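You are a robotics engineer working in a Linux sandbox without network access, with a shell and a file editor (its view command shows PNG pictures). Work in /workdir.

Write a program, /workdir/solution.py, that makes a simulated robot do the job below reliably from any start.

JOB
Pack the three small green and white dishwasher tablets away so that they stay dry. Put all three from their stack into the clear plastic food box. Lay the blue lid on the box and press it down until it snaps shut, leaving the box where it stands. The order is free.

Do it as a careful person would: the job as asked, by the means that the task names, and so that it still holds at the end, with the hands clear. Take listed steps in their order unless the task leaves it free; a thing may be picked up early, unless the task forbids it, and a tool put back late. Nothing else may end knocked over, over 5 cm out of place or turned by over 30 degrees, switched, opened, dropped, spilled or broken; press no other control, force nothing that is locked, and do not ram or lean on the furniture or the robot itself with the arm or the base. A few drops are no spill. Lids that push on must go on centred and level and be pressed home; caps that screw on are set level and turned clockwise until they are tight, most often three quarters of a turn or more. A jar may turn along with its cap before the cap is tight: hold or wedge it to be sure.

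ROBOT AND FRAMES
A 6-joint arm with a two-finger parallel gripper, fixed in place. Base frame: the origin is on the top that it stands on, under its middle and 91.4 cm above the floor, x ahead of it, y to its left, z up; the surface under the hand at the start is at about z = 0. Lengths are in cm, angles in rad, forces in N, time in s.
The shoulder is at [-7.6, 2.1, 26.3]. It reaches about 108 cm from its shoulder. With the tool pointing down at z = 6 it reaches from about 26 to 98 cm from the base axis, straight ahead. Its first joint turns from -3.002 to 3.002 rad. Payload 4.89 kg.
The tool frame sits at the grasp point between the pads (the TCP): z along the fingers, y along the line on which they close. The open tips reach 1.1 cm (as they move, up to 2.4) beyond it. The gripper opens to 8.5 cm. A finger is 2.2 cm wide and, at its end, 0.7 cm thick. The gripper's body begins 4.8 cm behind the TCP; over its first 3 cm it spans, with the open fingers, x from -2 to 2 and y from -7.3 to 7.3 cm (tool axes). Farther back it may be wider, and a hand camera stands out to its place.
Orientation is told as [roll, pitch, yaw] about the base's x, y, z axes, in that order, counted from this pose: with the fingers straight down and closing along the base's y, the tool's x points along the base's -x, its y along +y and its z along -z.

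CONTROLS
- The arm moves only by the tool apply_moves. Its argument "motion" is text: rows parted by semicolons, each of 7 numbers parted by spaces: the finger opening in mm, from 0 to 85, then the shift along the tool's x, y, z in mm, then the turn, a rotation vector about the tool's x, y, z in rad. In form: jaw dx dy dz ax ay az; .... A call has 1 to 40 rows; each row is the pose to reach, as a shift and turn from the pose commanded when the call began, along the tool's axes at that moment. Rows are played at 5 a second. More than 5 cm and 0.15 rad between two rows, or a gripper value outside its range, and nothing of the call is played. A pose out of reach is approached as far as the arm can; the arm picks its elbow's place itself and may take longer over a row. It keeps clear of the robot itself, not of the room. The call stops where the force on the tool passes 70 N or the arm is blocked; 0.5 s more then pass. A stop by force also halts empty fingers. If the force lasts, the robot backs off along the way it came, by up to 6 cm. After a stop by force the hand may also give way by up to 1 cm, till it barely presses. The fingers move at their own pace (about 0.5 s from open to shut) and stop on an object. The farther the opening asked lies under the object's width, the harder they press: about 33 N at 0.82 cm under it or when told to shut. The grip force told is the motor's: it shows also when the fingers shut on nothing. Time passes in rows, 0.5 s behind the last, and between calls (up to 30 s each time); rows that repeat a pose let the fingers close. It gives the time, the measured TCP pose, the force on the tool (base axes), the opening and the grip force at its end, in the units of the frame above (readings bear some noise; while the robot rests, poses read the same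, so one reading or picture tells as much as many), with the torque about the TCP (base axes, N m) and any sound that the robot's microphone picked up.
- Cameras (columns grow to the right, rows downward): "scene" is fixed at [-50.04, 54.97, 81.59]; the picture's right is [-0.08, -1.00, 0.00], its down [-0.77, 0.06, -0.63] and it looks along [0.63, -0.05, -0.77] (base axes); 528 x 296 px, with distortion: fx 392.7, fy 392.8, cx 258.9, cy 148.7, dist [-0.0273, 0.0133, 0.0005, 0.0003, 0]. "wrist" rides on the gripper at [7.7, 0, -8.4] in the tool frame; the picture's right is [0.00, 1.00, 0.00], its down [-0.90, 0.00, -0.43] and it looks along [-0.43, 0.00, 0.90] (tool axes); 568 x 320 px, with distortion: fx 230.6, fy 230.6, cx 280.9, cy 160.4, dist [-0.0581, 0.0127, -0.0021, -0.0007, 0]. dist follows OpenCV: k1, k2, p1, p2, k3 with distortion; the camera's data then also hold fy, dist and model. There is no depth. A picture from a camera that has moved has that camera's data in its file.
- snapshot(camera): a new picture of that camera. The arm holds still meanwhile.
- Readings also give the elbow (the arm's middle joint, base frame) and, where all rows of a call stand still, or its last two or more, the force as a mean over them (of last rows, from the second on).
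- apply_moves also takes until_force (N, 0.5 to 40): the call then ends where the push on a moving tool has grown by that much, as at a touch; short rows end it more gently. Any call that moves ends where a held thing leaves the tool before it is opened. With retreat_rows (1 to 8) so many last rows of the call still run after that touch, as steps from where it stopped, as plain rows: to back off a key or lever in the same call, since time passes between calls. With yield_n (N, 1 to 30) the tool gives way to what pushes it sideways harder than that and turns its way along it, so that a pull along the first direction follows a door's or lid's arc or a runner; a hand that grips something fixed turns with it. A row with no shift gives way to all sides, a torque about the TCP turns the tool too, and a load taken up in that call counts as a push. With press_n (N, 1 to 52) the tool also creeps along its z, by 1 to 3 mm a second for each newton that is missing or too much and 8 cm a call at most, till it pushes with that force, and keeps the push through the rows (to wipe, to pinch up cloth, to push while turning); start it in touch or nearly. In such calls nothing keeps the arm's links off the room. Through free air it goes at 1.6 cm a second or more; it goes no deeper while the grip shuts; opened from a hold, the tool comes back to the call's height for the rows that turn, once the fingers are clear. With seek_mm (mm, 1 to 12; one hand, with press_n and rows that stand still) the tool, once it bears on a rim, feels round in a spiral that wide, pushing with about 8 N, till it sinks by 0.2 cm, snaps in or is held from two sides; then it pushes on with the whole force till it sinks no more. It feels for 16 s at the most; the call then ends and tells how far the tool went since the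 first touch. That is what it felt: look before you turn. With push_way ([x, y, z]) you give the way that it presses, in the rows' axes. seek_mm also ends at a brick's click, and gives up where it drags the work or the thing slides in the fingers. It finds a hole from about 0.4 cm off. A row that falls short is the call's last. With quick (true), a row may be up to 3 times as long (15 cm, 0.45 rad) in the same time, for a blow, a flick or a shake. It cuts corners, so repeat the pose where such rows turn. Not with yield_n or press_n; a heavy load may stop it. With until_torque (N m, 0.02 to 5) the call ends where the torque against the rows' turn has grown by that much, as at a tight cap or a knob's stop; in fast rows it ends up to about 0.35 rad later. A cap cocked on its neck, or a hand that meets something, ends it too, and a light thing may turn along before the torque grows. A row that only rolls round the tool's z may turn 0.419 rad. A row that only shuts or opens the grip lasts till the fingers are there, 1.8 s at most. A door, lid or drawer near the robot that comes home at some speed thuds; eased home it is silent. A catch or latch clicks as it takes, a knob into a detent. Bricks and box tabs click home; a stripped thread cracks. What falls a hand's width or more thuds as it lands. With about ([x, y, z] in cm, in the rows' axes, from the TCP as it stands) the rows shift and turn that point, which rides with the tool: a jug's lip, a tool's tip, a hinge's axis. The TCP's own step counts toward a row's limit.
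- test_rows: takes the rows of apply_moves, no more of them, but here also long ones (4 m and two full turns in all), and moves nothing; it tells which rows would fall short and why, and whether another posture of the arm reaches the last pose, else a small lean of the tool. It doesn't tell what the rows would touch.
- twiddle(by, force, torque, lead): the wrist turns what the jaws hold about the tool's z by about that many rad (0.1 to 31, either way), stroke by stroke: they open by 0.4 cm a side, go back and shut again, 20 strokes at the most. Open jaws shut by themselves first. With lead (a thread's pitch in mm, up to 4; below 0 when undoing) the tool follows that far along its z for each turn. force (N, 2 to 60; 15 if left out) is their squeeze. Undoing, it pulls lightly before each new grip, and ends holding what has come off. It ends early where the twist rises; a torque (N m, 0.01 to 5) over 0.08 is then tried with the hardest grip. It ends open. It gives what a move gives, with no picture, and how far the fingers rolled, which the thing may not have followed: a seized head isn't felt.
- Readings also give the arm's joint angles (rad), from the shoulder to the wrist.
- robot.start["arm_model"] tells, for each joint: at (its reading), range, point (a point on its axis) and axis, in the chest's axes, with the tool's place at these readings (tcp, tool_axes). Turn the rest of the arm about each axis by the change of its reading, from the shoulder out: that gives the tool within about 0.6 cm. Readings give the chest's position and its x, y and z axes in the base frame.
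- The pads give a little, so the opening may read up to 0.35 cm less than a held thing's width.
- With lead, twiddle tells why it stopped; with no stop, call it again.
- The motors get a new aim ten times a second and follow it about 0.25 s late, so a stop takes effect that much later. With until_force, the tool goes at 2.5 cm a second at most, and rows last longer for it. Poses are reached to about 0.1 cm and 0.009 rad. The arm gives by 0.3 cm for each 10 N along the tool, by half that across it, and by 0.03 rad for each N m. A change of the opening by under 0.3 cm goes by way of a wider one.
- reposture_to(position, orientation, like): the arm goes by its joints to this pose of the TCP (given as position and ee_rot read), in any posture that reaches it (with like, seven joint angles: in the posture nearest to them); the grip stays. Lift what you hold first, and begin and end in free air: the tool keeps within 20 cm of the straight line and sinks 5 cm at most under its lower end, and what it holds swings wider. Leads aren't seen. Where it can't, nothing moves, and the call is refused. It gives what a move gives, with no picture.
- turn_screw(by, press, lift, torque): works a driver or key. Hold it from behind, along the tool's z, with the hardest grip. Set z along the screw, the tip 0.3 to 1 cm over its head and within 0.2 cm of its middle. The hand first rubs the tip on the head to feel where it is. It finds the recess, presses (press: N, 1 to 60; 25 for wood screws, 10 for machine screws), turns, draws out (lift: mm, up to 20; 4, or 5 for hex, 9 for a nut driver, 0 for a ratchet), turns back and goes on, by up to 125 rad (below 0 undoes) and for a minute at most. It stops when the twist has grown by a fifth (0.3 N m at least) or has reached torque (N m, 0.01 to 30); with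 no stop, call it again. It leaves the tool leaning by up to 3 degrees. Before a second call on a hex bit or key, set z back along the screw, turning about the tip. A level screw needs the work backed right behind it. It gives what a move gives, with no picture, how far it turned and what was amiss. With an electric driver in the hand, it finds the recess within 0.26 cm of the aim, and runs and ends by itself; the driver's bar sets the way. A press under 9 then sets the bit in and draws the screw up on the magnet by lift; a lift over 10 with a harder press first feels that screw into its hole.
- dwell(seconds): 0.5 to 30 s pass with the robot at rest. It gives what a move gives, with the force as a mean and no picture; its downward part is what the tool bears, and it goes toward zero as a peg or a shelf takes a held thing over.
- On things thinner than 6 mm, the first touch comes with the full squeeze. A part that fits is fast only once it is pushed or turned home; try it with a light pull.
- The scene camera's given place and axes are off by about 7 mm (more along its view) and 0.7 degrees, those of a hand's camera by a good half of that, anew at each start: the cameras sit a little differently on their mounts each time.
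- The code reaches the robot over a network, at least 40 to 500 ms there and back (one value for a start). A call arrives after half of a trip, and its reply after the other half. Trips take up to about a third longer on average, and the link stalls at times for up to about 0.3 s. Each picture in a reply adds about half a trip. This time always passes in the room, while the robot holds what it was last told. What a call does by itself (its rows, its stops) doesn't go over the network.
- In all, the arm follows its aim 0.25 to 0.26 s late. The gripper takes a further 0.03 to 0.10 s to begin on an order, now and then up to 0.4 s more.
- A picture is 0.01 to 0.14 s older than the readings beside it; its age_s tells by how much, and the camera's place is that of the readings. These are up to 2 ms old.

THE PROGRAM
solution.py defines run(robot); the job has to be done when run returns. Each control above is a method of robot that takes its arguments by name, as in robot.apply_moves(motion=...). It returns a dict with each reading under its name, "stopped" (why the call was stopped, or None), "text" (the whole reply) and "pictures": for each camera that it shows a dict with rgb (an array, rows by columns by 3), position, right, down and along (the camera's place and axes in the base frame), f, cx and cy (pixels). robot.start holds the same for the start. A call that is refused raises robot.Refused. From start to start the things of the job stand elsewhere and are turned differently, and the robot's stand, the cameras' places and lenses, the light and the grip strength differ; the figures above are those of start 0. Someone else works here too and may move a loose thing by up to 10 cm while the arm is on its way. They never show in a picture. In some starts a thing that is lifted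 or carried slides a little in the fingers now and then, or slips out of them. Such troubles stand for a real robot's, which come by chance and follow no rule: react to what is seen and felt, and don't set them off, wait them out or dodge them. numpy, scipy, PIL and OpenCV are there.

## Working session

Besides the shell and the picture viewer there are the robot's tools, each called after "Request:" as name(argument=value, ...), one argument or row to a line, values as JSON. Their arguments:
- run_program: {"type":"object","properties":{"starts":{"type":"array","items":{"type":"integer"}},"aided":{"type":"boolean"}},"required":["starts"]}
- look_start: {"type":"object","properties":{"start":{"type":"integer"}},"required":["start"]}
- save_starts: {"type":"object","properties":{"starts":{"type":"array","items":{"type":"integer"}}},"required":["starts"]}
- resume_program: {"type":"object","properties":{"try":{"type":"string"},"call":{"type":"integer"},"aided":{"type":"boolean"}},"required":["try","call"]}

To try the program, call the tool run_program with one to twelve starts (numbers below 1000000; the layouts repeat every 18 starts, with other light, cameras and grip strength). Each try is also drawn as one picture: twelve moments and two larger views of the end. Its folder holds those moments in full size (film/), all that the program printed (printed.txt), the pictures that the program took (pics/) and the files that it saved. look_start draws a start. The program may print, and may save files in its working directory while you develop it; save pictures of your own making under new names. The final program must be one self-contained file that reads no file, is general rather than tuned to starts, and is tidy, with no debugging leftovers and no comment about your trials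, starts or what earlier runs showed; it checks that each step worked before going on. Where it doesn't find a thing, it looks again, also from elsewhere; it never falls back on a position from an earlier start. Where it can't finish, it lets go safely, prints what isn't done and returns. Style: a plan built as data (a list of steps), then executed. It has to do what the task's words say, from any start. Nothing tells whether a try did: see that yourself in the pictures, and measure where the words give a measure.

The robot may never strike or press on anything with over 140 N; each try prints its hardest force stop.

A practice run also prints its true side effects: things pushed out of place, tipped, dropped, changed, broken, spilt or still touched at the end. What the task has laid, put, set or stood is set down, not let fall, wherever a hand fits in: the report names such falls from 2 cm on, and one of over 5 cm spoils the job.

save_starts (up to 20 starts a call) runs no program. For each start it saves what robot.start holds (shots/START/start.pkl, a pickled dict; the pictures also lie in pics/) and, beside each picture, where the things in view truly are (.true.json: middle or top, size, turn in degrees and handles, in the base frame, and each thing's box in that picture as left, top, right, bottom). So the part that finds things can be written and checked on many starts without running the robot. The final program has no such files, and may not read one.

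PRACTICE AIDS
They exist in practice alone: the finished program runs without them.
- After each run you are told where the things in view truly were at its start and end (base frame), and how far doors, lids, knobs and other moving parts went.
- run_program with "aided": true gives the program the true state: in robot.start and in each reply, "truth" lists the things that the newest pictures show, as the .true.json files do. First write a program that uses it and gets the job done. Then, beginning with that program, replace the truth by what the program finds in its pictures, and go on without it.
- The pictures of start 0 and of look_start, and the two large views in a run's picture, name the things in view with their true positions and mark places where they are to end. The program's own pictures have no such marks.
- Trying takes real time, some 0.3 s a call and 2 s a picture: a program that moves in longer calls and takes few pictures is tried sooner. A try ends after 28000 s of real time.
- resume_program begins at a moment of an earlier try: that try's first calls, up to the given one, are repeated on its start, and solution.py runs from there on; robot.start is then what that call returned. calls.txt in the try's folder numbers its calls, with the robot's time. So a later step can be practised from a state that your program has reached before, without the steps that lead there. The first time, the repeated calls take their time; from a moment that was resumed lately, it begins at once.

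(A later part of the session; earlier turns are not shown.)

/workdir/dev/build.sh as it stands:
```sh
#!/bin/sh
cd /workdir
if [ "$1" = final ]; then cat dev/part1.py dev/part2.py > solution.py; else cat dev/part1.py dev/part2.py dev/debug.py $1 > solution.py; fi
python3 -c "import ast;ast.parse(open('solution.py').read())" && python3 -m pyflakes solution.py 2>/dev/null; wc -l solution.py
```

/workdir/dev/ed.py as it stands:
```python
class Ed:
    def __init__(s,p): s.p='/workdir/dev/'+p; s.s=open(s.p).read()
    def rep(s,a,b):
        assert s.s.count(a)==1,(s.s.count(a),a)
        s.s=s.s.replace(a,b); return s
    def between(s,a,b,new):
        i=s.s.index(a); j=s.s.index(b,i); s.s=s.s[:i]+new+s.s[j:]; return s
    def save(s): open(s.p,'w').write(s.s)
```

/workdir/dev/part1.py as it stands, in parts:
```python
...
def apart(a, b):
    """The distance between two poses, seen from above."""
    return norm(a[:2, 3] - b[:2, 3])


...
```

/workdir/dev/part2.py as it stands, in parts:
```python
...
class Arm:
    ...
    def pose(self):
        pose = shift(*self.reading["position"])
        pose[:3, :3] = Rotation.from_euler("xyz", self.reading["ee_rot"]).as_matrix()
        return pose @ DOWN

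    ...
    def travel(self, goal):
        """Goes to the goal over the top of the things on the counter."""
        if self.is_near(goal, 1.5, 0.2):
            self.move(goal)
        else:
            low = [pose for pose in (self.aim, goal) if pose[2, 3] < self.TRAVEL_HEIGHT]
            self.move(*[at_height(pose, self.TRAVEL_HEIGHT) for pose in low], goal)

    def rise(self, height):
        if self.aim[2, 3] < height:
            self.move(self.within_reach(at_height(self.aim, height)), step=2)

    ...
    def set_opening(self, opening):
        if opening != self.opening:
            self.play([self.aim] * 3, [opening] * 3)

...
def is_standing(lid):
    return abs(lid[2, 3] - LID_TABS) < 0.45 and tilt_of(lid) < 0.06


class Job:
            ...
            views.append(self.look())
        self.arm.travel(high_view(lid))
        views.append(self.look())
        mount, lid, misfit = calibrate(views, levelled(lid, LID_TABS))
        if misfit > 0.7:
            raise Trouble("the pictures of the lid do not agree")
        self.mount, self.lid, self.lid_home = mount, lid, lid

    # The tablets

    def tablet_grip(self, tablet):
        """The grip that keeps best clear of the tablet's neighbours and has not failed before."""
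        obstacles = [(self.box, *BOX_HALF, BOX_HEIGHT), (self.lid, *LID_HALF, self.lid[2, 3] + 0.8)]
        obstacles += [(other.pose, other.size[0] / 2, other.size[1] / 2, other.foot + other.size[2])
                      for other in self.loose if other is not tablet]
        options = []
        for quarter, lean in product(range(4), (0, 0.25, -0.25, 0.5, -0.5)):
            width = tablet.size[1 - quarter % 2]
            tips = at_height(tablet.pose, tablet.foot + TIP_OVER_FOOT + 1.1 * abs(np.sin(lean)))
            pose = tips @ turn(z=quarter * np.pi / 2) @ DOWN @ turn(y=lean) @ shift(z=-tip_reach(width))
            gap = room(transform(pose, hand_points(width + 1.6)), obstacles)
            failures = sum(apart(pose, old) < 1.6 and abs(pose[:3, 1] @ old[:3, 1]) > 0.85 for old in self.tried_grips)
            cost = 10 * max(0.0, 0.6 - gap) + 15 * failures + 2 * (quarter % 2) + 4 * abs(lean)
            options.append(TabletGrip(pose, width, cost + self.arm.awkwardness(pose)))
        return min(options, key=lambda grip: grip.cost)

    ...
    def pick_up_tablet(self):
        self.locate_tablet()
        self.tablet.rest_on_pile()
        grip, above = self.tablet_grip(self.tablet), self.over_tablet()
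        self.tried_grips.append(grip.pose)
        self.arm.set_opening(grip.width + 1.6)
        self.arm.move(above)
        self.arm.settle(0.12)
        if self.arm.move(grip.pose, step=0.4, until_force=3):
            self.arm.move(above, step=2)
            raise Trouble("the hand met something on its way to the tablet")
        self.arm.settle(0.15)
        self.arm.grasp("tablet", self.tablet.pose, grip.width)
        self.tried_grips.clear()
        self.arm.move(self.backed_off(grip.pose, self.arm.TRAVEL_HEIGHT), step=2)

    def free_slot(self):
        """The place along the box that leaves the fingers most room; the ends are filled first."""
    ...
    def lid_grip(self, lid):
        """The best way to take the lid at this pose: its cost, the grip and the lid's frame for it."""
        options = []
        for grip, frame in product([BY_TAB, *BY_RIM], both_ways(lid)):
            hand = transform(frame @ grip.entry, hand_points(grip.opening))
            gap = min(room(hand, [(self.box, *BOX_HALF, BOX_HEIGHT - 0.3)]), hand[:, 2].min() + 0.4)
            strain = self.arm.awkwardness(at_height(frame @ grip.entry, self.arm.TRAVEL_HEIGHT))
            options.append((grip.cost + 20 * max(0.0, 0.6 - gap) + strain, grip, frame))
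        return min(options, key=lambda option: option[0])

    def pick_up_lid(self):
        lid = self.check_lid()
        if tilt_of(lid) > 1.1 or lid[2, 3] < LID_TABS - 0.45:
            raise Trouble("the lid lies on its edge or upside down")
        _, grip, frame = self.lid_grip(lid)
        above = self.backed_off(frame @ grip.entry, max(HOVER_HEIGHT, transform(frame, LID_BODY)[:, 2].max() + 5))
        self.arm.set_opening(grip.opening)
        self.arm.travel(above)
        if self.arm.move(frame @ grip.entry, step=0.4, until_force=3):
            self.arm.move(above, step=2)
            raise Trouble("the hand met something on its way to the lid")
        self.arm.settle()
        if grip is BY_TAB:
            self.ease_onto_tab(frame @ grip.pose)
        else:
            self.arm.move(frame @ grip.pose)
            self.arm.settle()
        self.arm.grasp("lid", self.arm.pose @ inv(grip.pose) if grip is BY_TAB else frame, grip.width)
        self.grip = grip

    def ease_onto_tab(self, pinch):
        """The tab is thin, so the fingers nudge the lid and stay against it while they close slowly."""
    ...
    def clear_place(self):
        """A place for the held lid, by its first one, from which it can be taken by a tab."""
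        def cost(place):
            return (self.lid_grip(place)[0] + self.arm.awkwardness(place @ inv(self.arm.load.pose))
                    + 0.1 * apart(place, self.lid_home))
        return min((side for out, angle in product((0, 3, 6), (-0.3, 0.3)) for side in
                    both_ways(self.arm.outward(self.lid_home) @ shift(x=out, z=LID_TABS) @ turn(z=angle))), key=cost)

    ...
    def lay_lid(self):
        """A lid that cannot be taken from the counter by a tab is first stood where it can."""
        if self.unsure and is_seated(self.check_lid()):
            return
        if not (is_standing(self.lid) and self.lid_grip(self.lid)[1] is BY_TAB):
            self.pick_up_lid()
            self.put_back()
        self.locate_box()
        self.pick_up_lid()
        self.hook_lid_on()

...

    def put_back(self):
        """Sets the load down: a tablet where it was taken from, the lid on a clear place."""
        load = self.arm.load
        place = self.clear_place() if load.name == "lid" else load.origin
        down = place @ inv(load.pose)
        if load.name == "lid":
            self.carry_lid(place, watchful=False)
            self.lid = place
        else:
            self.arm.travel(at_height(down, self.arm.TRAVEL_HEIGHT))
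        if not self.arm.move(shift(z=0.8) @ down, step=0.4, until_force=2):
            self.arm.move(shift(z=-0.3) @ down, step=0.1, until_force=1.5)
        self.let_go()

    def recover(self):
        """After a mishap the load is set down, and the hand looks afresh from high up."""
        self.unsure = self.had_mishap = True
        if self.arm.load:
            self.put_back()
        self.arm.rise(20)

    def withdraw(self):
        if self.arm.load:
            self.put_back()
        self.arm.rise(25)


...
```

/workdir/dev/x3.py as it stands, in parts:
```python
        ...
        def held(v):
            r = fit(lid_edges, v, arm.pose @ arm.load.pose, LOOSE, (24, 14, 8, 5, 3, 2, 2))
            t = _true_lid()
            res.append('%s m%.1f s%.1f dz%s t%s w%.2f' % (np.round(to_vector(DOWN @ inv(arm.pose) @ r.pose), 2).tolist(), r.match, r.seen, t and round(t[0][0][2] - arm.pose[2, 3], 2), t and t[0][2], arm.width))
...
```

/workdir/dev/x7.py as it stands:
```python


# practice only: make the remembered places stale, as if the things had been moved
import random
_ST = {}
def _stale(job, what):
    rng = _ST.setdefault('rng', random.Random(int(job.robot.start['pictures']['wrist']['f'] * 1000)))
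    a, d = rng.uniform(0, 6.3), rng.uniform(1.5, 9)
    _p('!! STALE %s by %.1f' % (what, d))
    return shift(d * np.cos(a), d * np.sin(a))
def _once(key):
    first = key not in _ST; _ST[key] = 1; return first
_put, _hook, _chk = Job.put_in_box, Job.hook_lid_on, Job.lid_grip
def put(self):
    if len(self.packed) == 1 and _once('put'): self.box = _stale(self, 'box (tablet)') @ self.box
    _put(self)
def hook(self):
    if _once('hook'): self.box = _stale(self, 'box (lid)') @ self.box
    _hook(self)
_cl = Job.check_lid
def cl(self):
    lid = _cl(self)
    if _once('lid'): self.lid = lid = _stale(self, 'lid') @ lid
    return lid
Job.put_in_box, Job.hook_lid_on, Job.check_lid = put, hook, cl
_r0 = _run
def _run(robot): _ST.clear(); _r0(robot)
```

View /workdir/runs/035_start2/film.png

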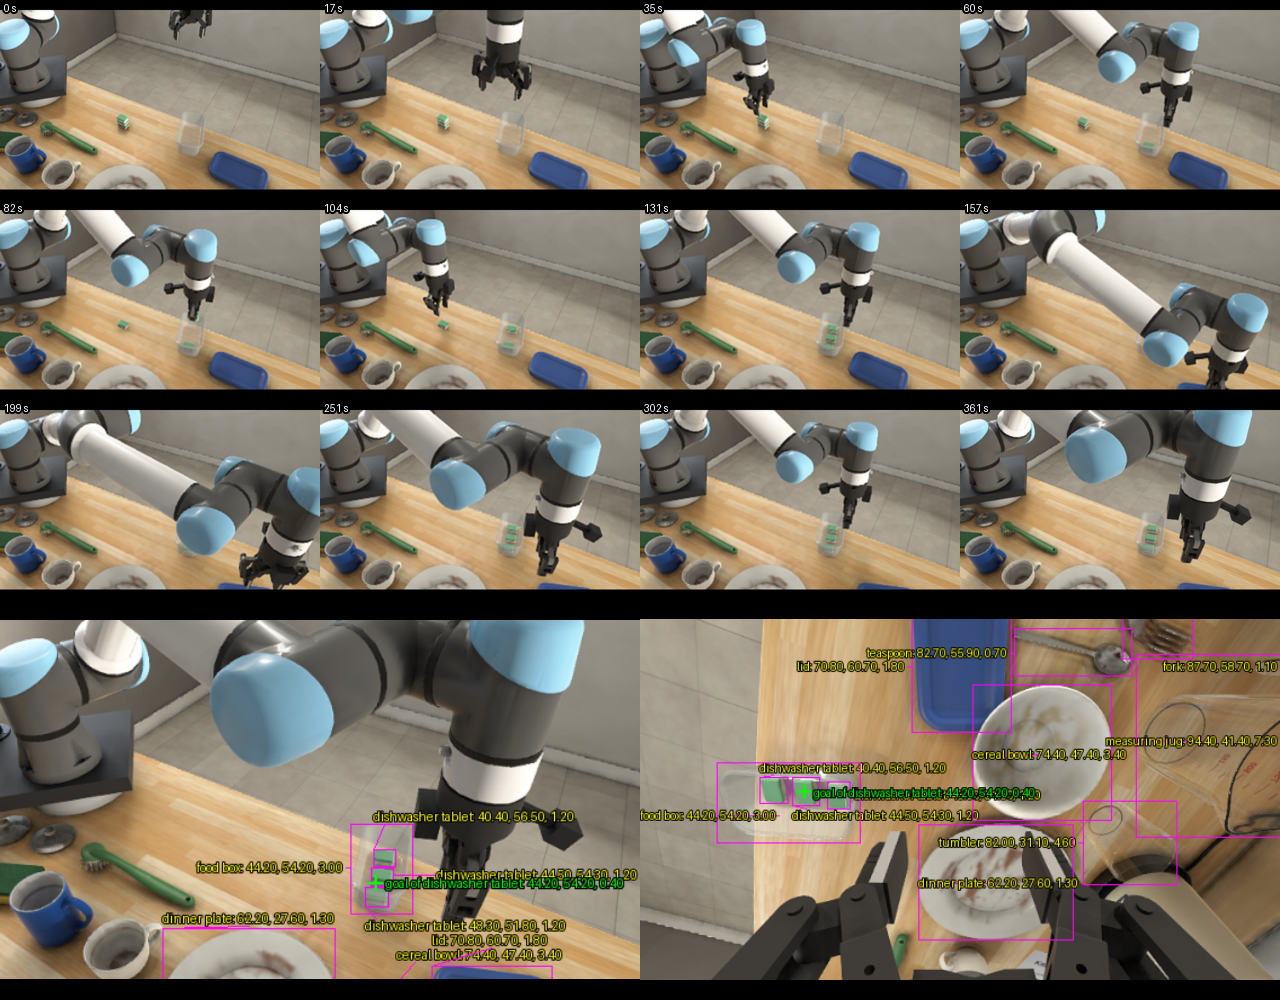

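```bash
cd /workdir/dev && cp part1.py part1_035.py && cp part2.py part2_035.py && python3 - <<'E'
from ed import Ed
e=Ed('part2.py')
e.rep('''    # The tablets

    def tablet_grip(self, tablet):''','''    def failures(self, pose):
        """How often a grip like this one has failed since the last one that held."""
        return sum(apart(pose, old) < 1.6 and abs(pose[:3, 1] @ old[:3, 1]) > 0.85 for old in self.tried_grips)

    # The tablets

    def tablet_grip(self, tablet):''')
e.rep('''            failures = sum(apart(pose, old) < 1.6 and abs(pose[:3, 1] @ old[:3, 1]) > 0.85 for old in self.tried_grips)
            cost = 10 * max(0.0, 0.6 - gap) + 15 * failures + 2 * (quarter % 2) + 4 * abs(lean)
''','''            cost = 10 * max(0.0, 0.6 - gap) + 15 * self.failures(pose) + 2 * (quarter % 2) + 4 * abs(lean)
''')
e.rep('''            options.append((grip.cost + 20 * max(0.0, 0.6 - gap) + strain, grip, frame))
''','''            cost = grip.cost + 20 * max(0.0, 0.6 - gap) + 3 * self.failures(frame @ grip.entry) + strain
            options.append((cost, grip, frame))
''')
e.rep('''        self.arm.set_opening(grip.opening)
        self.arm.travel(above)
''','''        self.tried_grips.append(frame @ grip.entry)
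        self.arm.set_opening(grip.opening)
        self.arm.travel(above)
''')
e.rep('''        self.grip = grip

    def ease_onto_tab''','''        self.tried_grips.clear()
        self.grip = grip

    def ease_onto_tab''')
e.rep('''            self.pick_up_lid()
            self.put_back()
''','''            self.pick_up_lid()
            self.set_down(self.clear_place())
''')
e.rep('''    def put_back(self):
        """Sets the load down: a tablet where it was taken from, the lid on a clear place."""
        load = self.arm.load
        place = self.clear_place() if load.name == "lid" else load.origin
        down = place @ inv(load.pose)
''','''    def set_down(self, place):
        load = self.arm.load
        down = place @ inv(load.pose)
''')
e.rep('''    def recover(self):
        """After a mishap the load is set down, and the hand looks afresh from high up."""
        self.unsure = self.had_mishap = True
        if self.arm.load:
            self.put_back()
        self.arm.rise(20)

    def withdraw(self):
        if self.arm.load:
            self.put_back()
        self.arm.rise(25)
''','''    def put_back(self):
        """Sets the load down where it was taken from. A lid that was leaning there gets a clear place."""
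        load = self.arm.load
        if load:
            self.set_down(load.origin if load.name != "lid" or is_standing(load.origin) else self.clear_place())

    def recover(self):
        """After a mishap the load is set down, and the hand looks afresh from high up."""
        self.unsure = self.had_mishap = True
        self.put_back()
        self.arm.rise(20)

    def withdraw(self):
        self.put_back()
        self.arm.rise(25)
''')
e.save()
E
cd .. && dev/build.sh dev/x7.py; awk 'length>120' dev/part2.py
```

```text
1326 solution.py
```

Request:
run_program(
  starts=[2,14,17,5],
  aided=true,
)

```text
start 2: the program ran to its end; ended at 256 s after 151 calls; force stops 0; side effects: none; picture: runs/036_start2/film.png
truly, at the start (base frame, cm): dishwasher tablet middle [31.1, 32.5, 4.0], turned -135.0 degrees; food box top [44.0, 54.3, 0.4], turned 151.0 degrees; dishwasher tablet middle [31.1, 32.5, 2.4], turned -135.0 degrees; dishwasher tablet middle [31.1, 32.5, 0.8], turned -135.0 degrees; food box middle [44.0, 54.3, 3.0], turned 151.0 degrees
truly, at the end (base frame, cm): food box middle [43.9, 53.8, 3.0], turned 151.0 degrees; lid middle [43.9, 53.8, 5.9], turned -29.0 degrees; cereal bowl middle [75.0, 46.7, 3.4], turned -135.0 degrees; dinner plate middle [62.2, 27.6, 1.3], turned -135.0 degrees
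truly, parts that move: dishwasher program dial turns from 0 (shut) to 240 (open) degrees: 0 at the start, 0 to 0 on the way, 0 at the end; kitchen scale tare button slides from 0 (shut) to 2 (open) mm: -0 at the start, -0 to -0 on the way, -0 at the end; end drawer slides from 0 (shut) to 420 (open) mm: 0 at the start, 0 to 0 on the way, 0 at the end; kettle switch turns from 0 (shut) to 14 (open) degrees: 0 at the start, 0 to 0 on the way, 0 at the end
While trying to lay the lid on the box: the lid is no longer in the fingers.
The tablets are packed and the lid is shut.

start 14: the program ran to its end; ended at 330 s after 193 calls; force stops 0; side effects: none; picture: runs/036_start14/film.png
truly, at the start (base frame, cm): dishwasher tablet middle [31.1, 32.5, 4.0], turned -135.0 degrees; food box top [46.7, 50.3, 0.4], turned 90.0 degrees; dishwasher tablet middle [31.1, 32.5, 2.4], turned -135.0 degrees; dishwasher tablet middle [31.1, 32.5, 0.8], turned -135.0 degrees; food box middle [46.7, 50.3, 3.0], turned 90.0 degrees
truly, at the end (base frame, cm): dishwasher tablet middle [46.4, 54.4, 1.2], turned 1.0 degrees; food box middle [46.5, 49.6, 3.0], turned 90.0 degrees; lid middle [46.5, 49.6, 5.9], turned -90.0 degrees; cereal bowl middle [74.9, 46.7, 3.4], turned -135.0 degrees; dinner plate middle [62.2, 27.6, 1.3], turned -135.0 degrees; dishwasher program dial middle [40.7, 58.0, -13.7], turned to 0.0 degrees (shut 0.0, open 240.0); dishwasher power button middle [45.5, 61.6, -14.3], slid to -0.0 (shut 0.0, open 0.2); teaspoon middle [82.7, 55.9, 0.7], turned -38.0 degrees; teacup middle [49.5, 12.0, 3.1], turned 115.0 degrees; tumbler middle [82.0, 31.1, 4.6], turned -135.0 degrees
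truly, parts that move: dishwasher program dial turns from 0 (shut) to 240 (open) degrees: 0 at the start, 0 to 0 on the way, 0 at the end; dishwasher power button slides from 0 (shut) to 2 (open) mm: -0 at the start, -0 to -0 on the way, -0 at the end; kitchen scale tare button slides from 0 (shut) to 2 (open) mm: -0 at the start, -0 to -0 on the way, -0 at the end; end drawer slides from 0 (shut) to 420 (open) mm: 0 at the start, 0 to 0 on the way, 0 at the end; dial turns from 0 (shut) to 355 (open) degrees: 0 at the start, 0 to 0 on the way, 0 at the end; top drawer slides from 0 (shut) to 420 (open) mm: 0 at the start, 0 to 0 on the way, 0 at the end; kettle switch turns from 0 (shut) to 14 (open) degrees: 0 at the start, 0 to 0 on the way, 0 at the end
While trying to lay the lid on the box: the fingers closed to 0.0 cm, not on the lid.
While trying to lay the lid on the box: the lid did not come down over the box's rim.
The tablets are packed and the lid is shut.

start 17: the program ran to its end; ended at 317 s after 171 calls; force stops 0; side effects: none; picture: runs/036_start17/film.png
truly, at the start (base frame, cm): dishwasher tablet middle [31.1, 25.5, 4.0], turned -135.0 degrees; food box top [41.8, 46.3, 0.4], turned 157.0 degrees; dishwasher tablet middle [31.1, 25.5, 2.4], turned -135.0 degrees; dishwasher tablet middle [31.1, 25.5, 0.8], turned -135.0 degrees; food box middle [41.8, 46.3, 3.0], turned 157.0 degrees
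truly, at the end (base frame, cm): food box middle [42.2, 45.8, 3.0], turned 157.0 degrees; lid middle [42.2, 45.8, 5.9], turned 157.0 degrees; dishwasher program dial middle [40.7, 50.9, -13.7], turned to 0.0 degrees (shut 0.0, open 240.0); cereal bowl middle [74.9, 39.6, 3.4], turned -135.0 degrees; dinner plate middle [62.2, 20.5, 1.3], turned -135.0 degrees
truly, parts that move: dishwasher program dial turns from 0 (shut) to 240 (open) degrees: 0 at the start, 0 to 0 on the way, 0 at the end; kitchen scale tare button slides from 0 (shut) to 2 (open) mm: -0 at the start, -0 to -0 on the way, -0 at the end; end drawer slides from 0 (shut) to 420 (open) mm: 0 at the start, 0 to 0 on the way, 0 at the end; dial turns from 0 (shut) to 355 (open) degrees: 0 at the start, 0 to 0 on the way, 0 at the end; dishwasher start button slides from 0 (shut) to 2 (open) mm: -0 at the start, -0 to -0 on the way, -0 at the end; top drawer slides from 0 (shut) to 420 (open) mm: 0 at the start, 0 to 0 on the way, 0 at the end; kettle switch turns from 0 (shut) to 14 (open) degrees: 0 at the start, 0 to 0 on the way, 0 at the end
While trying to lay the lid on the box: the fingers closed to 3.8 cm, not on the lid.
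While trying to lay the lid on the box: the lid did not come down over the box's rim.
The tablets are packed and the lid is shut.

start 5: the program ran to its end; ended at 414 s after 229 calls; force stops 0; side effects: none; picture: runs/036_start5/film.png
truly, at the start (base frame, cm): dishwasher tablet middle [4.0, 40.0, 4.0], turned -90.0 degrees; food box top [-0.5, 59.8, 0.4], turned -111.0 degrees; dishwasher tablet middle [4.0, 40.0, 2.4], turned -90.0 degrees; dishwasher tablet middle [4.0, 40.0, 0.8], turned -90.0 degrees; food box middle [-0.5, 59.8, 3.0], turned -111.0 degrees; lid middle [4.0, 83.0, 1.8], turned -90.0 degrees; dishwasher program dial middle [-7.2, 64.8, -13.7], turned to 0.0 degrees (shut 0.0, open 240.0); dishwasher power button middle [-6.3, 70.8, -14.3], slid to -0.0 (shut 0.0, open 0.2); cereal bowl middle [25.0, 81.0, 3.4], turned -90.0 degrees
truly, at the end (base frame, cm): food box middle [0.6, 60.2, 3.0], turned -110.0 degrees; lid middle [0.6, 60.2, 5.9], turned 70.0 degrees; dinner plate middle [29.5, 58.5, 1.3], turned -90.0 degrees; dishwasher program dial middle [-7.2, 64.8, -13.7], turned to 0.0 degrees (shut 0.0, open 240.0); cereal bowl middle [25.0, 81.0, 3.4], turned -90.0 degrees; dishwasher power button middle [-6.3, 70.8, -14.3], slid to -0.0 (shut 0.0, open 0.2)
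truly, parts that move: dishwasher program dial turns from 0 (shut) to 240 (open) degrees: 0 at the start, 0 to 0 on the way, 0 at the end; dishwasher power button slides from 0 (shut) to 2 (open) mm: -0 at the start, -0 to -0 on the way, -0 at the end; kitchen scale tare button slides from 0 (shut) to 2 (open) mm: -0 at the start, -0 to -0 on the way, -0 at the end; end drawer slides from 0 (shut) to 420 (open) mm: 0 at the start, 0 to 0 on the way, 0 at the end; kettle switch turns from 0 (shut) to 14 (open) degrees: 0 at the start, 0 to 0 on the way, 0 at the end; top drawer slides from 0 (shut) to 420 (open) mm: 0 at the start, 0 to 0 on the way, 0 at the end; dial turns from 0 (shut) to 355 (open) degrees: 0 at the start, 0 to 0 on the way, 0 at the end
While trying to put tablet 3 of 3 into the box: the fingers closed to 1.4 cm, not on the tablet.
While trying to lay the lid on the box: the hand met something on its way to the lid.
While trying to lay the lid on the box: the lid did not come down over the box's rim.
While trying to lay the lid on the box: the lid did not come down over the box's rim.
The tablets are packed and the lid is shut.
```

```bash
cd /workdir && dev/build.sh final && grep -n "truth\|open(\|pickle" solution.py; awk 'length>120' solution.py | wc -l; cp solution.py dev/final_037.py
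```

```text
1251 solution.py
0
```

Request:
run_program(
  starts=[36,37,38,39,40,41,42,43,44,45,46,47],
)

```text
start 36: the program ran to its end; ended at 198 s after 113 calls; force stops 0; side effects: none; picture: runs/037_start36/film.png
truly, at the start (base frame, cm): dishwasher tablet middle [4.0, 40.0, 4.0], turned -90.0 degrees; dishwasher tablet middle [4.0, 40.0, 2.4], turned -90.0 degrees; dishwasher tablet middle [4.0, 40.0, 0.8], turned -90.0 degrees; food box middle [1.1, 57.0, 3.0], turned -61.0 degrees; teacup middle [31.5, 38.5, 3.1], turned 160.0 degrees; mug middle [32.5, 25.0, 4.8], turned 110.0 degrees; kettle lid middle [55.1, 63.4, 21.5], turned to -0.0 degrees (shut 0.0, open 82.0); dish brush middle [19.5, 27.0, 2.0], turned -87.0 degrees; sheet of paper middle [55.0, 28.8, 0.0], its own corners [[42.8, 16.0, 0.1], [64.3, 13.8, 0.1], [67.2, 41.5, 0.0], [45.7, 43.8, 0.0]], 100% lying open; kettle switch middle [45.4, 58.2, 3.8], turned to 0.0 degrees (shut 0.0, open 14.0); sponge middle [31.5, 10.0, 1.6]; kettle middle [55.0, 60.6, 11.4], turned -90.0 degrees; dinner plate middle [29.5, 58.5, 1.3], turned -90.0 degrees
truly, at the end (base frame, cm): food box middle [0.9, 56.7, 3.0], turned -61.0 degrees; lid middle [0.9, 56.7, 5.9], turned -61.0 degrees; dinner plate middle [29.5, 58.5, 1.3], turned -90.0 degrees; cereal bowl middle [25.0, 81.0, 3.4], turned -90.0 degrees; dishwasher program dial middle [-7.2, 64.8, -13.7], turned to 0.0 degrees (shut 0.0, open 240.0); teacup middle [31.5, 38.5, 3.1], turned 160.0 degrees; dish brush middle [19.5, 27.0, 2.0], turned -87.0 degrees
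truly, parts that move: kettle lid turns from 0 (shut) to 82 (open) degrees: -0 at the start, -0 to -0 on the way, -0 at the end; kettle switch turns from 0 (shut) to 14 (open) degrees: 0 at the start, 0 to 0 on the way, 0 at the end; dishwasher program dial turns from 0 (shut) to 240 (open) degrees: 0 at the start, 0 to 0 on the way, 0 at the end; kitchen scale tare button slides from 0 (shut) to 2 (open) mm: -0 at the start, -0 to -0 on the way, -0 at the end; end drawer slides from 0 (shut) to 420 (open) mm: 0 at the start, 0 to 0 on the way, 0 at the end; dial turns from 0 (shut) to 355 (open) degrees: 0 at the start, 0 to 0 on the way, 0 at the end; top drawer slides from 0 (shut) to 420 (open) mm: 0 at the start, 0 to 0 on the way, 0 at the end
The tablets are packed and the lid is shut.

start 37: the program ran to its end; ended at 290 s after 137 calls; force stops 0; side effects: none; picture: runs/037_start37/film.png
truly, at the start (base frame, cm): dishwasher tablet middle [4.0, 45.0, 4.0], turned -90.0 degrees; food box top [-1.4, 57.7, 0.4], turned -70.0 degrees; dishwasher tablet middle [4.0, 45.0, 2.4], turned -90.0 degrees; dishwasher tablet middle [4.0, 45.0, 0.8], turned -90.0 degrees; food box middle [-1.4, 57.7, 3.0], turned -70.0 degrees; mug middle [32.5, 30.0, 4.8], turned 110.0 degrees; teacup middle [31.5, 43.5, 3.1], turned 160.0 degrees; dish brush middle [19.5, 32.0, 2.0], turned -87.0 degrees; sponge middle [31.5, 15.0, 1.6]; sheet of paper middle [55.0, 33.8, 0.0], its own corners [[42.8, 21.0, 0.1], [64.3, 18.8, 0.1], [67.2, 46.5, 0.0], [45.7, 48.8, 0.0]], 100% lying open; sink plug middle [20.0, 10.0, 1.4], turned -90.0 degrees; kettle lid middle [55.1, 68.4, 21.5], turned to -0.0 degrees (shut 0.0, open 82.0)
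truly, at the end (base frame, cm): dishwasher tablet middle [0.6, 53.8, 1.2], turned -161.0 degrees; food box top [-1.0, 58.2, 0.4], turned -71.0 degrees; dishwasher tablet middle [-2.6, 62.8, 1.2], turned -158.0 degrees; dishwasher tablet middle [-0.9, 58.3, 1.2], turned -161.0 degrees; food box middle [-1.0, 58.2, 3.0], turned -71.0 degrees; lid middle [-1.0, 58.2, 5.9], turned -71.0 degrees; dinner plate middle [29.5, 63.5, 1.3], turned -90.0 degrees; dishwasher program dial middle [-7.2, 69.8, -13.7], turned to 0.0 degrees (shut 0.0, open 240.0); dish brush middle [19.5, 32.0, 2.0], turned -87.0 degrees; dishwasher power button middle [-6.3, 75.8, -14.3], slid to -0.0 (shut 0.0, open 0.2); teacup middle [31.5, 43.5, 3.1], turned 160.0 degrees
truly, parts that move: kettle lid turns from 0 (shut) to 82 (open) degrees: -0 at the start, -0 to -0 on the way, -0 at the end; dishwasher program dial turns from 0 (shut) to 240 (open) degrees: 0 at the start, 0 to 0 on the way, 0 at the end; dishwasher power button slides from 0 (shut) to 2 (open) mm: -0 at the start, -0 to -0 on the way, -0 at the end; kitchen scale tare button slides from 0 (shut) to 2 (open) mm: -0 at the start, -0 to -0 on the way, -0 at the end; end drawer slides from 0 (shut) to 420 (open) mm: 0 at the start, 0 to 0 on the way, 0 at the end; kettle switch turns from 0 (shut) to 14 (open) degrees: 0 at the start, 0 to 0 on the way, 0 at the end; dial turns from 0 (shut) to 355 (open) degrees: 0 at the start, 0 to 0 on the way, 0 at the end
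While trying to lay the lid on the box: the lid is no longer in the fingers.
The tablets are packed and the lid is shut.

start 38: the program ran to its end; ended at 216 s after 109 calls; force stops 0; side effects: none; picture: runs/037_start38/film.png
truly, at the start (base frame, cm): dishwasher tablet middle [31.1, 32.5, 4.0], turned -135.0 degrees; food box top [44.0, 54.3, 0.4], turned 151.0 degrees; dishwasher tablet middle [31.1, 32.5, 2.4], turned -135.0 degrees; dishwasher tablet middle [31.1, 32.5, 0.8], turned -135.0 degrees; food box middle [44.0, 54.3, 3.0], turned 151.0 degrees; dinner plate middle [62.2, 27.6, 1.3], turned -135.0 degrees; lid middle [61.5, 62.9, 1.8], turned -135.0 degrees; cereal bowl middle [74.9, 46.7, 3.4], turned -135.0 degrees; teacup middle [49.5, 12.0, 3.1], turned 115.0 degrees; tumbler middle [82.0, 31.1, 4.6], turned -135.0 degrees
truly, at the end (base frame, cm): dishwasher tablet middle [48.2, 51.7, 1.2], turned -120.0 degrees; food box middle [44.0, 54.0, 3.0], turned 151.0 degrees; lid middle [44.0, 54.0, 5.9], turned -29.0 degrees; cereal bowl middle [74.9, 46.7, 3.4], turned -135.0 degrees; dinner plate middle [62.2, 27.6, 1.3], turned -135.0 degrees
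truly, parts that move: kitchen scale tare button slides from 0 (shut) to 2 (open) mm: -0 at the start, -0 to -0 on the way, -0 at the end
The tablets are packed and the lid is shut.

start 39: the program ran to its end; ended at 216 s after 110 calls; force stops 0; side effects: none; picture: runs/037_start39/film.png
truly, at the start (base frame, cm): dishwasher tablet middle [4.0, 40.0, 4.0], turned -90.0 degrees; food box top [2.0, 62.0, 0.4], turned -11.0 degrees; dishwasher tablet middle [4.0, 40.0, 2.4], turned -90.0 degrees; dishwasher tablet middle [4.0, 40.0, 0.8], turned -90.0 degrees; food box middle [2.0, 62.0, 3.0], turned -11.0 degrees; lid middle [4.0, 83.0, 1.8], turned -90.0 degrees; cereal bowl middle [25.0, 81.0, 3.4], turned -90.0 degrees; dishwasher program dial middle [-7.2, 64.8, -13.7], turned to 0.0 degrees (shut 0.0, open 240.0)
truly, at the end (base frame, cm): food box middle [2.2, 61.7, 3.0], turned -11.0 degrees; lid middle [2.2, 61.7, 5.9], turned -11.0 degrees; cereal bowl middle [25.0, 81.0, 3.4], turned -90.0 degrees; dinner plate middle [29.5, 58.5, 1.3], turned -90.0 degrees; dishwasher program dial middle [-7.2, 64.8, -13.7], turned to 0.0 degrees (shut 0.0, open 240.0); dishwasher power button middle [-6.3, 70.8, -14.3], slid to -0.0 (shut 0.0, open 0.2); teacup middle [31.5, 38.5, 3.1], turned 160.0 degrees
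truly, parts that move: dishwasher program dial turns from 0 (shut) to 240 (open) degrees: 0 at the start, 0 to 0 on the way, 0 at the end; dishwasher power button slides from 0 (shut) to 2 (open) mm: -0 at the start, -0 to -0 on the way, -0 at the end; kitchen scale tare button slides from 0 (shut) to 2 (open) mm: -0 at the start, -0 to -0 on the way, -0 at the end; end drawer slides from 0 (shut) to 420 (open) mm: 0 at the start, 0 to 0 on the way, 0 at the end; dial turns from 0 (shut) to 355 (open) degrees: 0 at the start, 0 to 0 on the way, 0 at the end; dishwasher start button slides from 0 (shut) to 2 (open) mm: -0 at the start, -0 to -0 on the way, -0 at the end; kettle switch turns from 0 (shut) to 14 (open) degrees: 0 at the start, 0 to 0 on the way, 0 at the end; top drawer slides from 0 (shut) to 420 (open) mm: 0 at the start, 0 to 0 on the way, 0 at the end
The tablets are packed and the lid is shut.

start 40: the program ran to its end; ended at 191 s after 108 calls; force stops 0; side effects: none; picture: runs/037_start40/film.png
truly, at the start (base frame, cm): dishwasher tablet middle [4.0, 40.0, 4.0], turned -90.0 degrees; food box top [2.3, 62.2, 0.4], turned -30.0 degrees; dishwasher tablet middle [4.0, 40.0, 2.4], turned -90.0 degrees; dishwasher tablet middle [4.0, 40.0, 0.8], turned -90.0 degrees; food box middle [2.3, 62.2, 3.0], turned -30.0 degrees; kettle lid middle [55.1, 63.4, 21.5], turned to -0.0 degrees (shut 0.0, open 82.0); kettle switch middle [45.4, 58.2, 3.8], turned to 0.0 degrees (shut 0.0, open 14.0); kettle middle [55.0, 60.6, 11.4], turned -90.0 degrees; dinner plate middle [29.5, 58.5, 1.3], turned -90.0 degrees; teacup middle [31.5, 38.5, 3.1], turned 160.0 degrees; tumbler middle [41.0, 75.0, 4.6], turned -90.0 degrees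; kettle base middle [55.0, 63.8, 1.2], turned -90.0 degrees; mug middle [32.5, 25.0, 4.8], turned 110.0 degrees; cereal bowl middle [25.0, 81.0, 3.4], turned -90.0 degrees
truly, at the end (base frame, cm): food box middle [2.7, 61.6, 3.0], turned -31.0 degrees; lid middle [2.7, 61.6, 5.9], turned -31.0 degrees; dinner plate middle [29.5, 58.5, 1.3], turned -90.0 degrees; cereal bowl middle [25.0, 81.0, 3.4], turned -90.0 degrees; teacup middle [31.5, 38.5, 3.1], turned 160.0 degrees; tumbler middle [41.0, 75.0, 4.6], turned -90.0 degrees
truly, parts that move: kettle lid turns from 0 (shut) to 82 (open) degrees: -0 at the start, -0 to -0 on the way, -0 at the end; kettle switch turns from 0 (shut) to 14 (open) degrees: 0 at the start, 0 to 0 on the way, 0 at the end; kitchen scale tare button slides from 0 (shut) to 2 (open) mm: -0 at the start, -0 to -0 on the way, -0 at the end; dial turns from 0 (shut) to 355 (open) degrees: 0 at the start, 0 to 0 on the way, 0 at the end; top drawer slides from 0 (shut) to 420 (open) mm: 0 at the start, 0 to 0 on the way, 0 at the end
The tablets are packed and the lid is shut.

start 41: the program ran to its end; ended at 277 s after 142 calls; force stops 0; side effects: none; picture: runs/037_start41/film.png
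truly, at the start (base frame, cm): dishwasher tablet middle [4.0, 40.0, 4.0], turned -90.0 degrees; food box top [-0.5, 59.8, 0.4], turned -110.0 degrees; dishwasher tablet middle [4.0, 40.0, 2.4], turned -90.0 degrees; dishwasher tablet middle [4.0, 40.0, 0.8], turned -90.0 degrees; food box middle [-0.5, 59.8, 3.0], turned -110.0 degrees; teacup middle [31.5, 38.5, 3.1], turned 160.0 degrees; dinner plate middle [29.5, 58.5, 1.3], turned -90.0 degrees; dish brush middle [19.5, 27.0, 2.0], turned -87.0 degrees; mug middle [32.5, 25.0, 4.8], turned 110.0 degrees; kettle switch middle [45.3, 58.3, 3.8], turned to 0.0 degrees (shut 0.0, open 14.0); kettle lid middle [55.1, 63.5, 21.5], turned to -0.0 degrees (shut 0.0, open 82.0); kettle middle [55.0, 60.7, 11.4], turned -90.0 degrees; tumbler middle [41.0, 75.0, 4.6], turned -90.0 degrees; cereal bowl middle [25.0, 81.0, 3.4], turned -90.0 degrees
truly, at the end (base frame, cm): dishwasher tablet middle [0.4, 60.2, 1.2], turned -20.0 degrees; dishwasher tablet middle [-1.3, 56.4, 1.2], turned -20.0 degrees; dishwasher tablet middle [1.7, 64.3, 1.2], turned -20.0 degrees; food box middle [0.1, 60.3, 3.0], turned -110.0 degrees; lid middle [0.1, 60.3, 5.9], turned 70.0 degrees; dishwasher program dial middle [-7.2, 64.7, -13.7], turned to 0.0 degrees (shut 0.0, open 240.0); dinner plate middle [29.5, 58.5, 1.3], turned -90.0 degrees; cereal bowl middle [25.0, 81.0, 3.4], turned -90.0 degrees; dishwasher power button middle [-6.3, 70.7, -14.3], slid to -0.0 (shut 0.0, open 0.2)
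truly, parts that move: kettle switch turns from 0 (shut) to 14 (open) degrees: 0 at the start, 0 to 0 on the way, 0 at the end; kettle lid turns from 0 (shut) to 82 (open) degrees: -0 at the start, -0 to -0 on the way, -0 at the end; dishwasher program dial turns from 0 (shut) to 240 (open) degrees: 0 at the start, 0 to 0 on the way, 0 at the end; dishwasher power button slides from 0 (shut) to 2 (open) mm: -0 at the start, -0 to -0 on the way, -0 at the end; kitchen scale tare button slides from 0 (shut) to 2 (open) mm: -0 at the start, -0 to -0 on the way, -0 at the end; end drawer slides from 0 (shut) to 420 (open) mm: 0 at the start, 0 to 0 on the way, 0 at the end; dial turns from 0 (shut) to 355 (open) degrees: 0 at the start, 0 to 0 on the way, 0 at the end
While trying to put tablet 1 of 3 into the box: the tablet is no longer in the fingers.
While trying to put tablet 2 of 3 into the box: the tablet is no longer in the fingers.
The tablets are packed and the lid is shut.

start 42: the program ran to its end; ended at 286 s after 160 calls; force stops 0; side effects: none; picture: runs/037_start42/film.png
truly, at the start (base frame, cm): dishwasher tablet middle [4.0, 45.0, 4.0], turned -90.0 degrees; food box top [2.1, 63.9, 0.4], turned -136.0 degrees; dishwasher tablet middle [4.0, 45.0, 2.4], turned -90.0 degrees; dishwasher tablet middle [4.0, 45.0, 0.8], turned -90.0 degrees; food box middle [2.1, 63.9, 3.0], turned -136.0 degrees; teacup middle [31.5, 43.5, 3.1], turned 160.0 degrees; dish brush middle [19.5, 32.0, 2.0], turned -87.0 degrees; mug middle [32.5, 30.0, 4.8], turned 110.0 degrees; dinner plate middle [29.5, 63.5, 1.3], turned -90.0 degrees; sponge middle [31.5, 15.0, 1.6]; kettle switch middle [45.4, 63.2, 3.8], turned to 0.0 degrees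 (shut 0.0, open 14.0); sink plug middle [20.0, 10.0, 1.4], turned -90.0 degrees
truly, at the end (base frame, cm): food box middle [3.3, 64.2, 3.0], turned -136.0 degrees; lid middle [3.3, 64.2, 5.9], turned 44.0 degrees; dinner plate middle [29.5, 63.5, 1.3], turned -90.0 degrees; cereal bowl middle [25.0, 86.0, 3.4], turned -90.0 degrees; dishwasher program dial middle [-7.2, 69.8, -13.7], turned to 0.0 degrees (shut 0.0, open 240.0); dishwasher power button middle [-6.3, 75.8, -14.3], slid to -0.0 (shut 0.0, open 0.2); teacup middle [31.5, 43.5, 3.1], turned 160.0 degrees
truly, parts that move: kettle switch turns from 0 (shut) to 14 (open) degrees: 0 at the start, 0 to 0 on the way, 0 at the end; dishwasher program dial turns from 0 (shut) to 240 (open) degrees: 0 at the start, 0 to 0 on the way, 0 at the end; dishwasher power button slides from 0 (shut) to 2 (open) mm: -0 at the start, -0 to -0 on the way, -0 at the end; kitchen scale tare button slides from 0 (shut) to 2 (open) mm: -0 at the start, -0 to -0 on the way, -0 at the end; end drawer slides from 0 (shut) to 420 (open) mm: 0 at the start, 0 to 0 on the way, 0 at the end; dial turns from 0 (shut) to 355 (open) degrees: 0 at the start, 0 to 0 on the way, 0 at the end
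While trying to lay the lid on the box: the lid did not come down over the box's rim.
The tablets are packed and the lid is shut.

start 43: the program ran to its end; ended at 197 s after 106 calls; force stops 0; side effects: none; picture: runs/037_start43/film.png
truly, at the start (base frame, cm): dishwasher tablet middle [4.0, 40.0, 4.0], turned -90.0 degrees; food box top [-1.5, 52.4, 0.4], turned -157.0 degrees; dishwasher tablet middle [4.0, 40.0, 2.4], turned -90.0 degrees; dishwasher tablet middle [4.0, 40.0, 0.8], turned -90.0 degrees; food box middle [-1.5, 52.4, 3.0], turned -157.0 degrees; lid middle [4.0, 83.0, 1.8], turned -90.0 degrees; dinner plate middle [29.5, 58.5, 1.3], turned -90.0 degrees
truly, at the end (base frame, cm): food box middle [-0.9, 52.2, 3.0], turned -157.0 degrees; lid middle [-0.9, 52.2, 5.9], turned 23.0 degrees; dinner plate middle [29.5, 58.5, 1.3], turned -90.0 degrees; dish brush middle [19.5, 27.0, 2.0], turned -87.0 degrees; teacup middle [31.5, 38.5, 3.1], turned 160.0 degrees; cereal bowl middle [25.0, 81.0, 3.4], turned -90.0 degrees
truly, parts that move: kitchen scale tare button slides from 0 (shut) to 2 (open) mm: -0 at the start, -0 to -0 on the way, -0 at the end; end drawer slides from 0 (shut) to 420 (open) mm: 0 at the start, 0 to 0 on the way, 0 at the end
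The tablets are packed and the lid is shut.

start 44: the program ran to its end; ended at 270 s after 120 calls; force stops 0; side effects: none; picture: runs/037_start44/film.png
truly, at the start (base frame, cm): dishwasher tablet middle [4.0, 40.0, 4.0], turned -90.0 degrees; food box top [7.2, 53.0, 0.4], turned -88.0 degrees; dishwasher tablet middle [4.0, 40.0, 2.4], turned -90.0 degrees; dishwasher tablet middle [4.0, 40.0, 0.8], turned -90.0 degrees; food box middle [7.2, 53.0, 3.0], turned -88.0 degrees; kettle lid middle [55.1, 63.4, 21.5], turned to -0.0 degrees (shut 0.0, open 82.0); teacup middle [31.5, 38.5, 3.1], turned 160.0 degrees; kettle switch middle [45.4, 58.2, 3.8], turned to 0.0 degrees (shut 0.0, open 14.0); dinner plate middle [29.5, 58.5, 1.3], turned -90.0 degrees; kettle middle [55.0, 60.6, 11.4], turned -90.0 degrees; mug middle [32.5, 25.0, 4.8], turned 110.0 degrees; tumbler middle [41.0, 75.0, 4.6], turned -90.0 degrees; dish brush middle [19.5, 27.0, 2.0], turned -87.0 degrees; kettle base middle [55.0, 63.8, 1.2], turned -90.0 degrees; sheet of paper middle [55.0, 28.8, 0.0], its own corners [[42.8, 16.0, 0.1], [64.3, 13.8, 0.1], [67.2, 41.5, 0.0], [45.7, 43.8, 0.0]], 100% lying open
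truly, at the end (base frame, cm): food box middle [6.9, 52.2, 3.0], turned -88.0 degrees; lid middle [6.9, 52.2, 5.9], turned -88.0 degrees; dinner plate middle [29.5, 58.5, 1.3], turned -90.0 degrees; teacup middle [31.5, 38.5, 3.1], turned 160.0 degrees; dish brush middle [19.5, 27.0, 2.0], turned -87.0 degrees; cereal bowl middle [25.0, 81.0, 3.4], turned -90.0 degrees; mug middle [32.5, 25.0, 4.8], turned 110.0 degrees; kettle switch middle [45.4, 58.2, 3.8], turned to 0.0 degrees (shut 0.0, open 14.0)
truly, parts that move: kettle lid turns from 0 (shut) to 82 (open) degrees: -0 at the start, -0 to -0 on the way, -0 at the end; kettle switch turns from 0 (shut) to 14 (open) degrees: 0 at the start, 0 to 0 on the way, 0 at the end; kitchen scale tare button slides from 0 (shut) to 2 (open) mm: -0 at the start, -0 to -0 on the way, -0 at the end; end drawer slides from 0 (shut) to 420 (open) mm: 0 at the start, 0 to 0 on the way, 0 at the end; top drawer slides from 0 (shut) to 420 (open) mm: 0 at the start, 0 to 0 on the way, 0 at the end
While trying to put tablet 3 of 3 into the box: the fingers closed to 1.4 cm, not on the tablet.
The tablets are packed and the lid is shut.

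start 45: the program ran to its end; ended at 215 s after 113 calls; force stops 0; side effects: none; picture: runs/037_start45/film.png
truly, at the start (base frame, cm): dishwasher tablet middle [4.0, 45.0, 4.0], turned -90.0 degrees; food box top [2.0, 64.0, 0.4], turned 76.0 degrees; dishwasher tablet middle [4.0, 45.0, 2.4], turned -90.0 degrees; dishwasher tablet middle [4.0, 45.0, 0.8], turned -90.0 degrees; food box middle [2.0, 64.0, 3.0], turned 76.0 degrees; teacup middle [31.5, 43.5, 3.1], turned 160.0 degrees; dinner plate middle [29.5, 63.5, 1.3], turned -90.0 degrees; kettle lid middle [55.1, 68.4, 21.5], turned to -0.0 degrees (shut 0.0, open 82.0); mug middle [32.5, 30.0, 4.8], turned 110.0 degrees; dish brush middle [19.5, 32.0, 2.0], turned -87.0 degrees; kettle switch middle [45.4, 63.2, 3.8], turned to 0.0 degrees (shut 0.0, open 14.0)
truly, at the end (base frame, cm): food box middle [2.4, 64.3, 3.0], turned 76.0 degrees; lid middle [2.4, 64.3, 5.9], turned 76.0 degrees; dinner plate middle [29.5, 63.5, 1.3], turned -90.0 degrees; cereal bowl middle [25.0, 86.0, 3.4], turned -90.0 degrees; dishwasher program dial middle [-7.2, 69.8, -13.7], turned to 0.0 degrees (shut 0.0, open 240.0); teacup middle [31.5, 43.5, 3.1], turned 160.0 degrees; dish brush middle [19.5, 32.0, 2.0], turned -87.0 degrees
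truly, parts that move: kettle lid turns from 0 (shut) to 82 (open) degrees: -0 at the start, -0 to -0 on the way, -0 at the end; kettle switch turns from 0 (shut) to 14 (open) degrees: 0 at the start, 0 to 0 on the way, 0 at the end; dishwasher program dial turns from 0 (shut) to 240 (open) degrees: 0 at the start, 0 to 0 on the way, 0 at the end; kitchen scale tare button slides from 0 (shut) to 2 (open) mm: -0 at the start, -0 to -0 on the way, -0 at the end; end drawer slides from 0 (shut) to 420 (open) mm: 0 at the start, 0 to 0 on the way, 0 at the end; dial turns from 0 (shut) to 355 (open) degrees: 0 at the start, 0 to 0 on the way, 0 at the end; top drawer slides from 0 (shut) to 420 (open) mm: 0 at the start, 0 to 0 on the way, 0 at the end
The tablets are packed and the lid is shut.

start 46: the program ran to its end; ended at 227 s after 124 calls; force stops 0; side effects: none; picture: runs/037_start46/film.png
truly, at the start (base frame, cm): dishwasher tablet middle [4.0, 45.0, 4.0], turned -90.0 degrees; food box top [3.0, 62.3, 0.4], turned -72.0 degrees; dishwasher tablet middle [4.0, 45.0, 2.4], turned -90.0 degrees; dishwasher tablet middle [4.0, 45.0, 0.8], turned -90.0 degrees; food box middle [3.0, 62.3, 3.0], turned -72.0 degrees
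truly, at the end (base frame, cm): dishwasher tablet middle [1.4, 66.0, 1.2], turned -160.0 degrees; food box middle [2.7, 61.6, 3.0], turned -72.0 degrees; lid middle [2.7, 61.6, 5.9], turned -72.0 degrees; dinner plate middle [29.5, 63.5, 1.3], turned -90.0 degrees; cereal bowl middle [25.0, 86.0, 3.4], turned -90.0 degrees; teacup middle [31.5, 43.5, 3.1], turned 160.0 degrees; dishwasher program dial middle [-7.2, 69.7, -13.7], turned to 0.0 degrees (shut 0.0, open 240.0); dish brush middle [19.5, 32.0, 2.0], turned -87.0 degrees
truly, parts that move: dishwasher program dial turns from 0 (shut) to 240 (open) degrees: 0 at the start, 0 to 0 on the way, 0 at the end; dishwasher power button slides from 0 (shut) to 2 (open) mm: -0 at the start, -0 to -0 on the way, -0 at the end; kitchen scale tare button slides from 0 (shut) to 2 (open) mm: -0 at the start, -0 to -0 on the way, -0 at the end; top drawer slides from 0 (shut) to 420 (open) mm: 0 at the start, 0 to 0 on the way, 0 at the end; kettle switch turns from 0 (shut) to 14 (open) degrees: 0 at the start, 0 to 0 on the way, 0 at the end
While trying to put tablet 3 of 3 into the box: the fingers closed to 1.4 cm, not on the tablet.
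The tablets are packed and the lid is shut.

start 47: the program ran to its end; ended at 227 s after 113 calls; force stops 0; side effects: none; picture: runs/037_start47/film.png
truly, at the start (base frame, cm): dishwasher tablet middle [4.0, 45.0, 4.0], turned -90.0 degrees; food box top [0.2, 64.2, 0.4], turned -151.0 degrees; dishwasher tablet middle [4.0, 45.0, 2.4], turned -90.0 degrees; dishwasher tablet middle [4.0, 45.0, 0.8], turned -90.0 degrees; food box middle [0.2, 64.2, 3.0], turned -151.0 degrees
truly, at the end (base frame, cm): food box middle [0.8, 64.2, 3.0], turned -151.0 degrees; lid middle [0.8, 64.2, 5.9], turned 29.0 degrees; dinner plate middle [29.5, 63.5, 1.3], turned -90.0 degrees; cereal bowl middle [25.0, 86.0, 3.4], turned -90.0 degrees; teacup middle [31.5, 43.5, 3.1], turned 160.0 degrees; dish brush middle [19.5, 32.0, 2.0], turned -87.0 degrees
truly, parts that move: kitchen scale tare button slides from 0 (shut) to 2 (open) mm: -0 at the start, -0 to -0 on the way, -0 at the end; kettle switch turns from 0 (shut) to 14 (open) degrees: 0 at the start, 0 to 0 on the way, 0 at the end
The tablets are packed and the lid is shut.
```

```bash
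cd /workdir && ls runs/037_start41 runs/037_start41/pics | head -80; cat dev/sheet.py; cat runs/037_start41/calls.txt | head -20
```

```text
runs/037_start41:
calls.txt
film
film.png
pics
printed.txt
solution.py

runs/037_start41/pics:
000_scene.json
000_scene.png
000_wrist.json
000_wrist.png
001_scene.json
001_scene.png
002_wrist.json
002_wrist.png
004_wrist.json
004_wrist.png
007_wrist.json
007_wrist.png
009_wrist.json
009_wrist.png
011_wrist.json
011_wrist.png
015_wrist.json
015_wrist.png
017_wrist.json
017_wrist.png
020_wrist.json
020_wrist.png
024_wrist.json
024_wrist.png
026_wrist.json
026_wrist.png
030_wrist.json
030_wrist.png
041_wrist.json
041_wrist.png
043_wrist.json
043_wrist.png
047_wrist.json
047_wrist.png
055_wrist.json
055_wrist.png
063_wrist.json
063_wrist.png
067_wrist.json
067_wrist.png
078_wrist.json
078_wrist.png
080_wrist.json
080_wrist.png
084_wrist.json
084_wrist.png
088_wrist.json
088_wrist.png
096_wrist.json
096_wrist.png
104_wrist.json
104_wrist.png
107_wrist.json
107_wrist.png
110_wrist.json
110_wrist.png
112_wrist.json
112_wrist.png
114_wrist.json
114_wrist.png
123_wrist.json
123_wrist.png
130_wrist.json
130_wrist.png
132_wrist.json
132_wrist.png
134_wrist.json
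134_wrist.png
144_wrist.json
144_wrist.png
147_wrist.json
import sys,cv2,numpy as np,glob
def sheet(ims,cols=3,scale=1.0,out='/workdir/dev/a.png',labels=None):
    h=max(i.shape[0] for i in ims); w=max(i.shape[1] for i in ims)
    cells=[]
    for k,i in enumerate(ims):
        c=np.zeros((h,w,3),np.uint8); c[:i.shape[0],:i.shape[1]]=i
        if scale!=1: c=cv2.resize(c,None,fx=scale,fy=scale,interpolation=cv2.INTER_CUBIC if scale>1 else cv2.INTER_AREA)
        if labels: cv2.putText(c,str(labels[k]),(3,14),0,0.5,(0,0,255),1)
        cells.append(c)
    while len(cells)%cols: cells.append(np.zeros_like(cells[0]))
    cv2.imwrite(out,np.vstack([np.hstack(cells[i:i+cols]) for i in range(0,len(cells),cols)]))
if __name__=='__main__':
    cols=int(sys.argv[1]); sc=float(sys.argv[2]); fs=sys.argv[3:]
    sheet([cv2.imread(f) for f in fs],cols,sc,labels=[f.split('/')[-1][:-4] for f in fs])
1 0.1 s snapshot
2 0.3 s snapshot
3 4.3 s apply_moves
4 4.5 s snapshot
5 8.5 s apply_moves
6 8.6 s snapshot
7 10.7 s apply_moves
8 10.9 s snapshot
9 12.8 s apply_moves
10 12.9 s snapshot
11 18.1 s apply_moves
12 19.5 s apply_moves
13 19.6 s snapshot
14 21.3 s apply_moves
15 21.5 s snapshot
16 23.3 s apply_moves
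17 23.4 s snapshot
18 29.7 s apply_moves
19 31.2 s apply_moves
20 31.3 s snapshot
```

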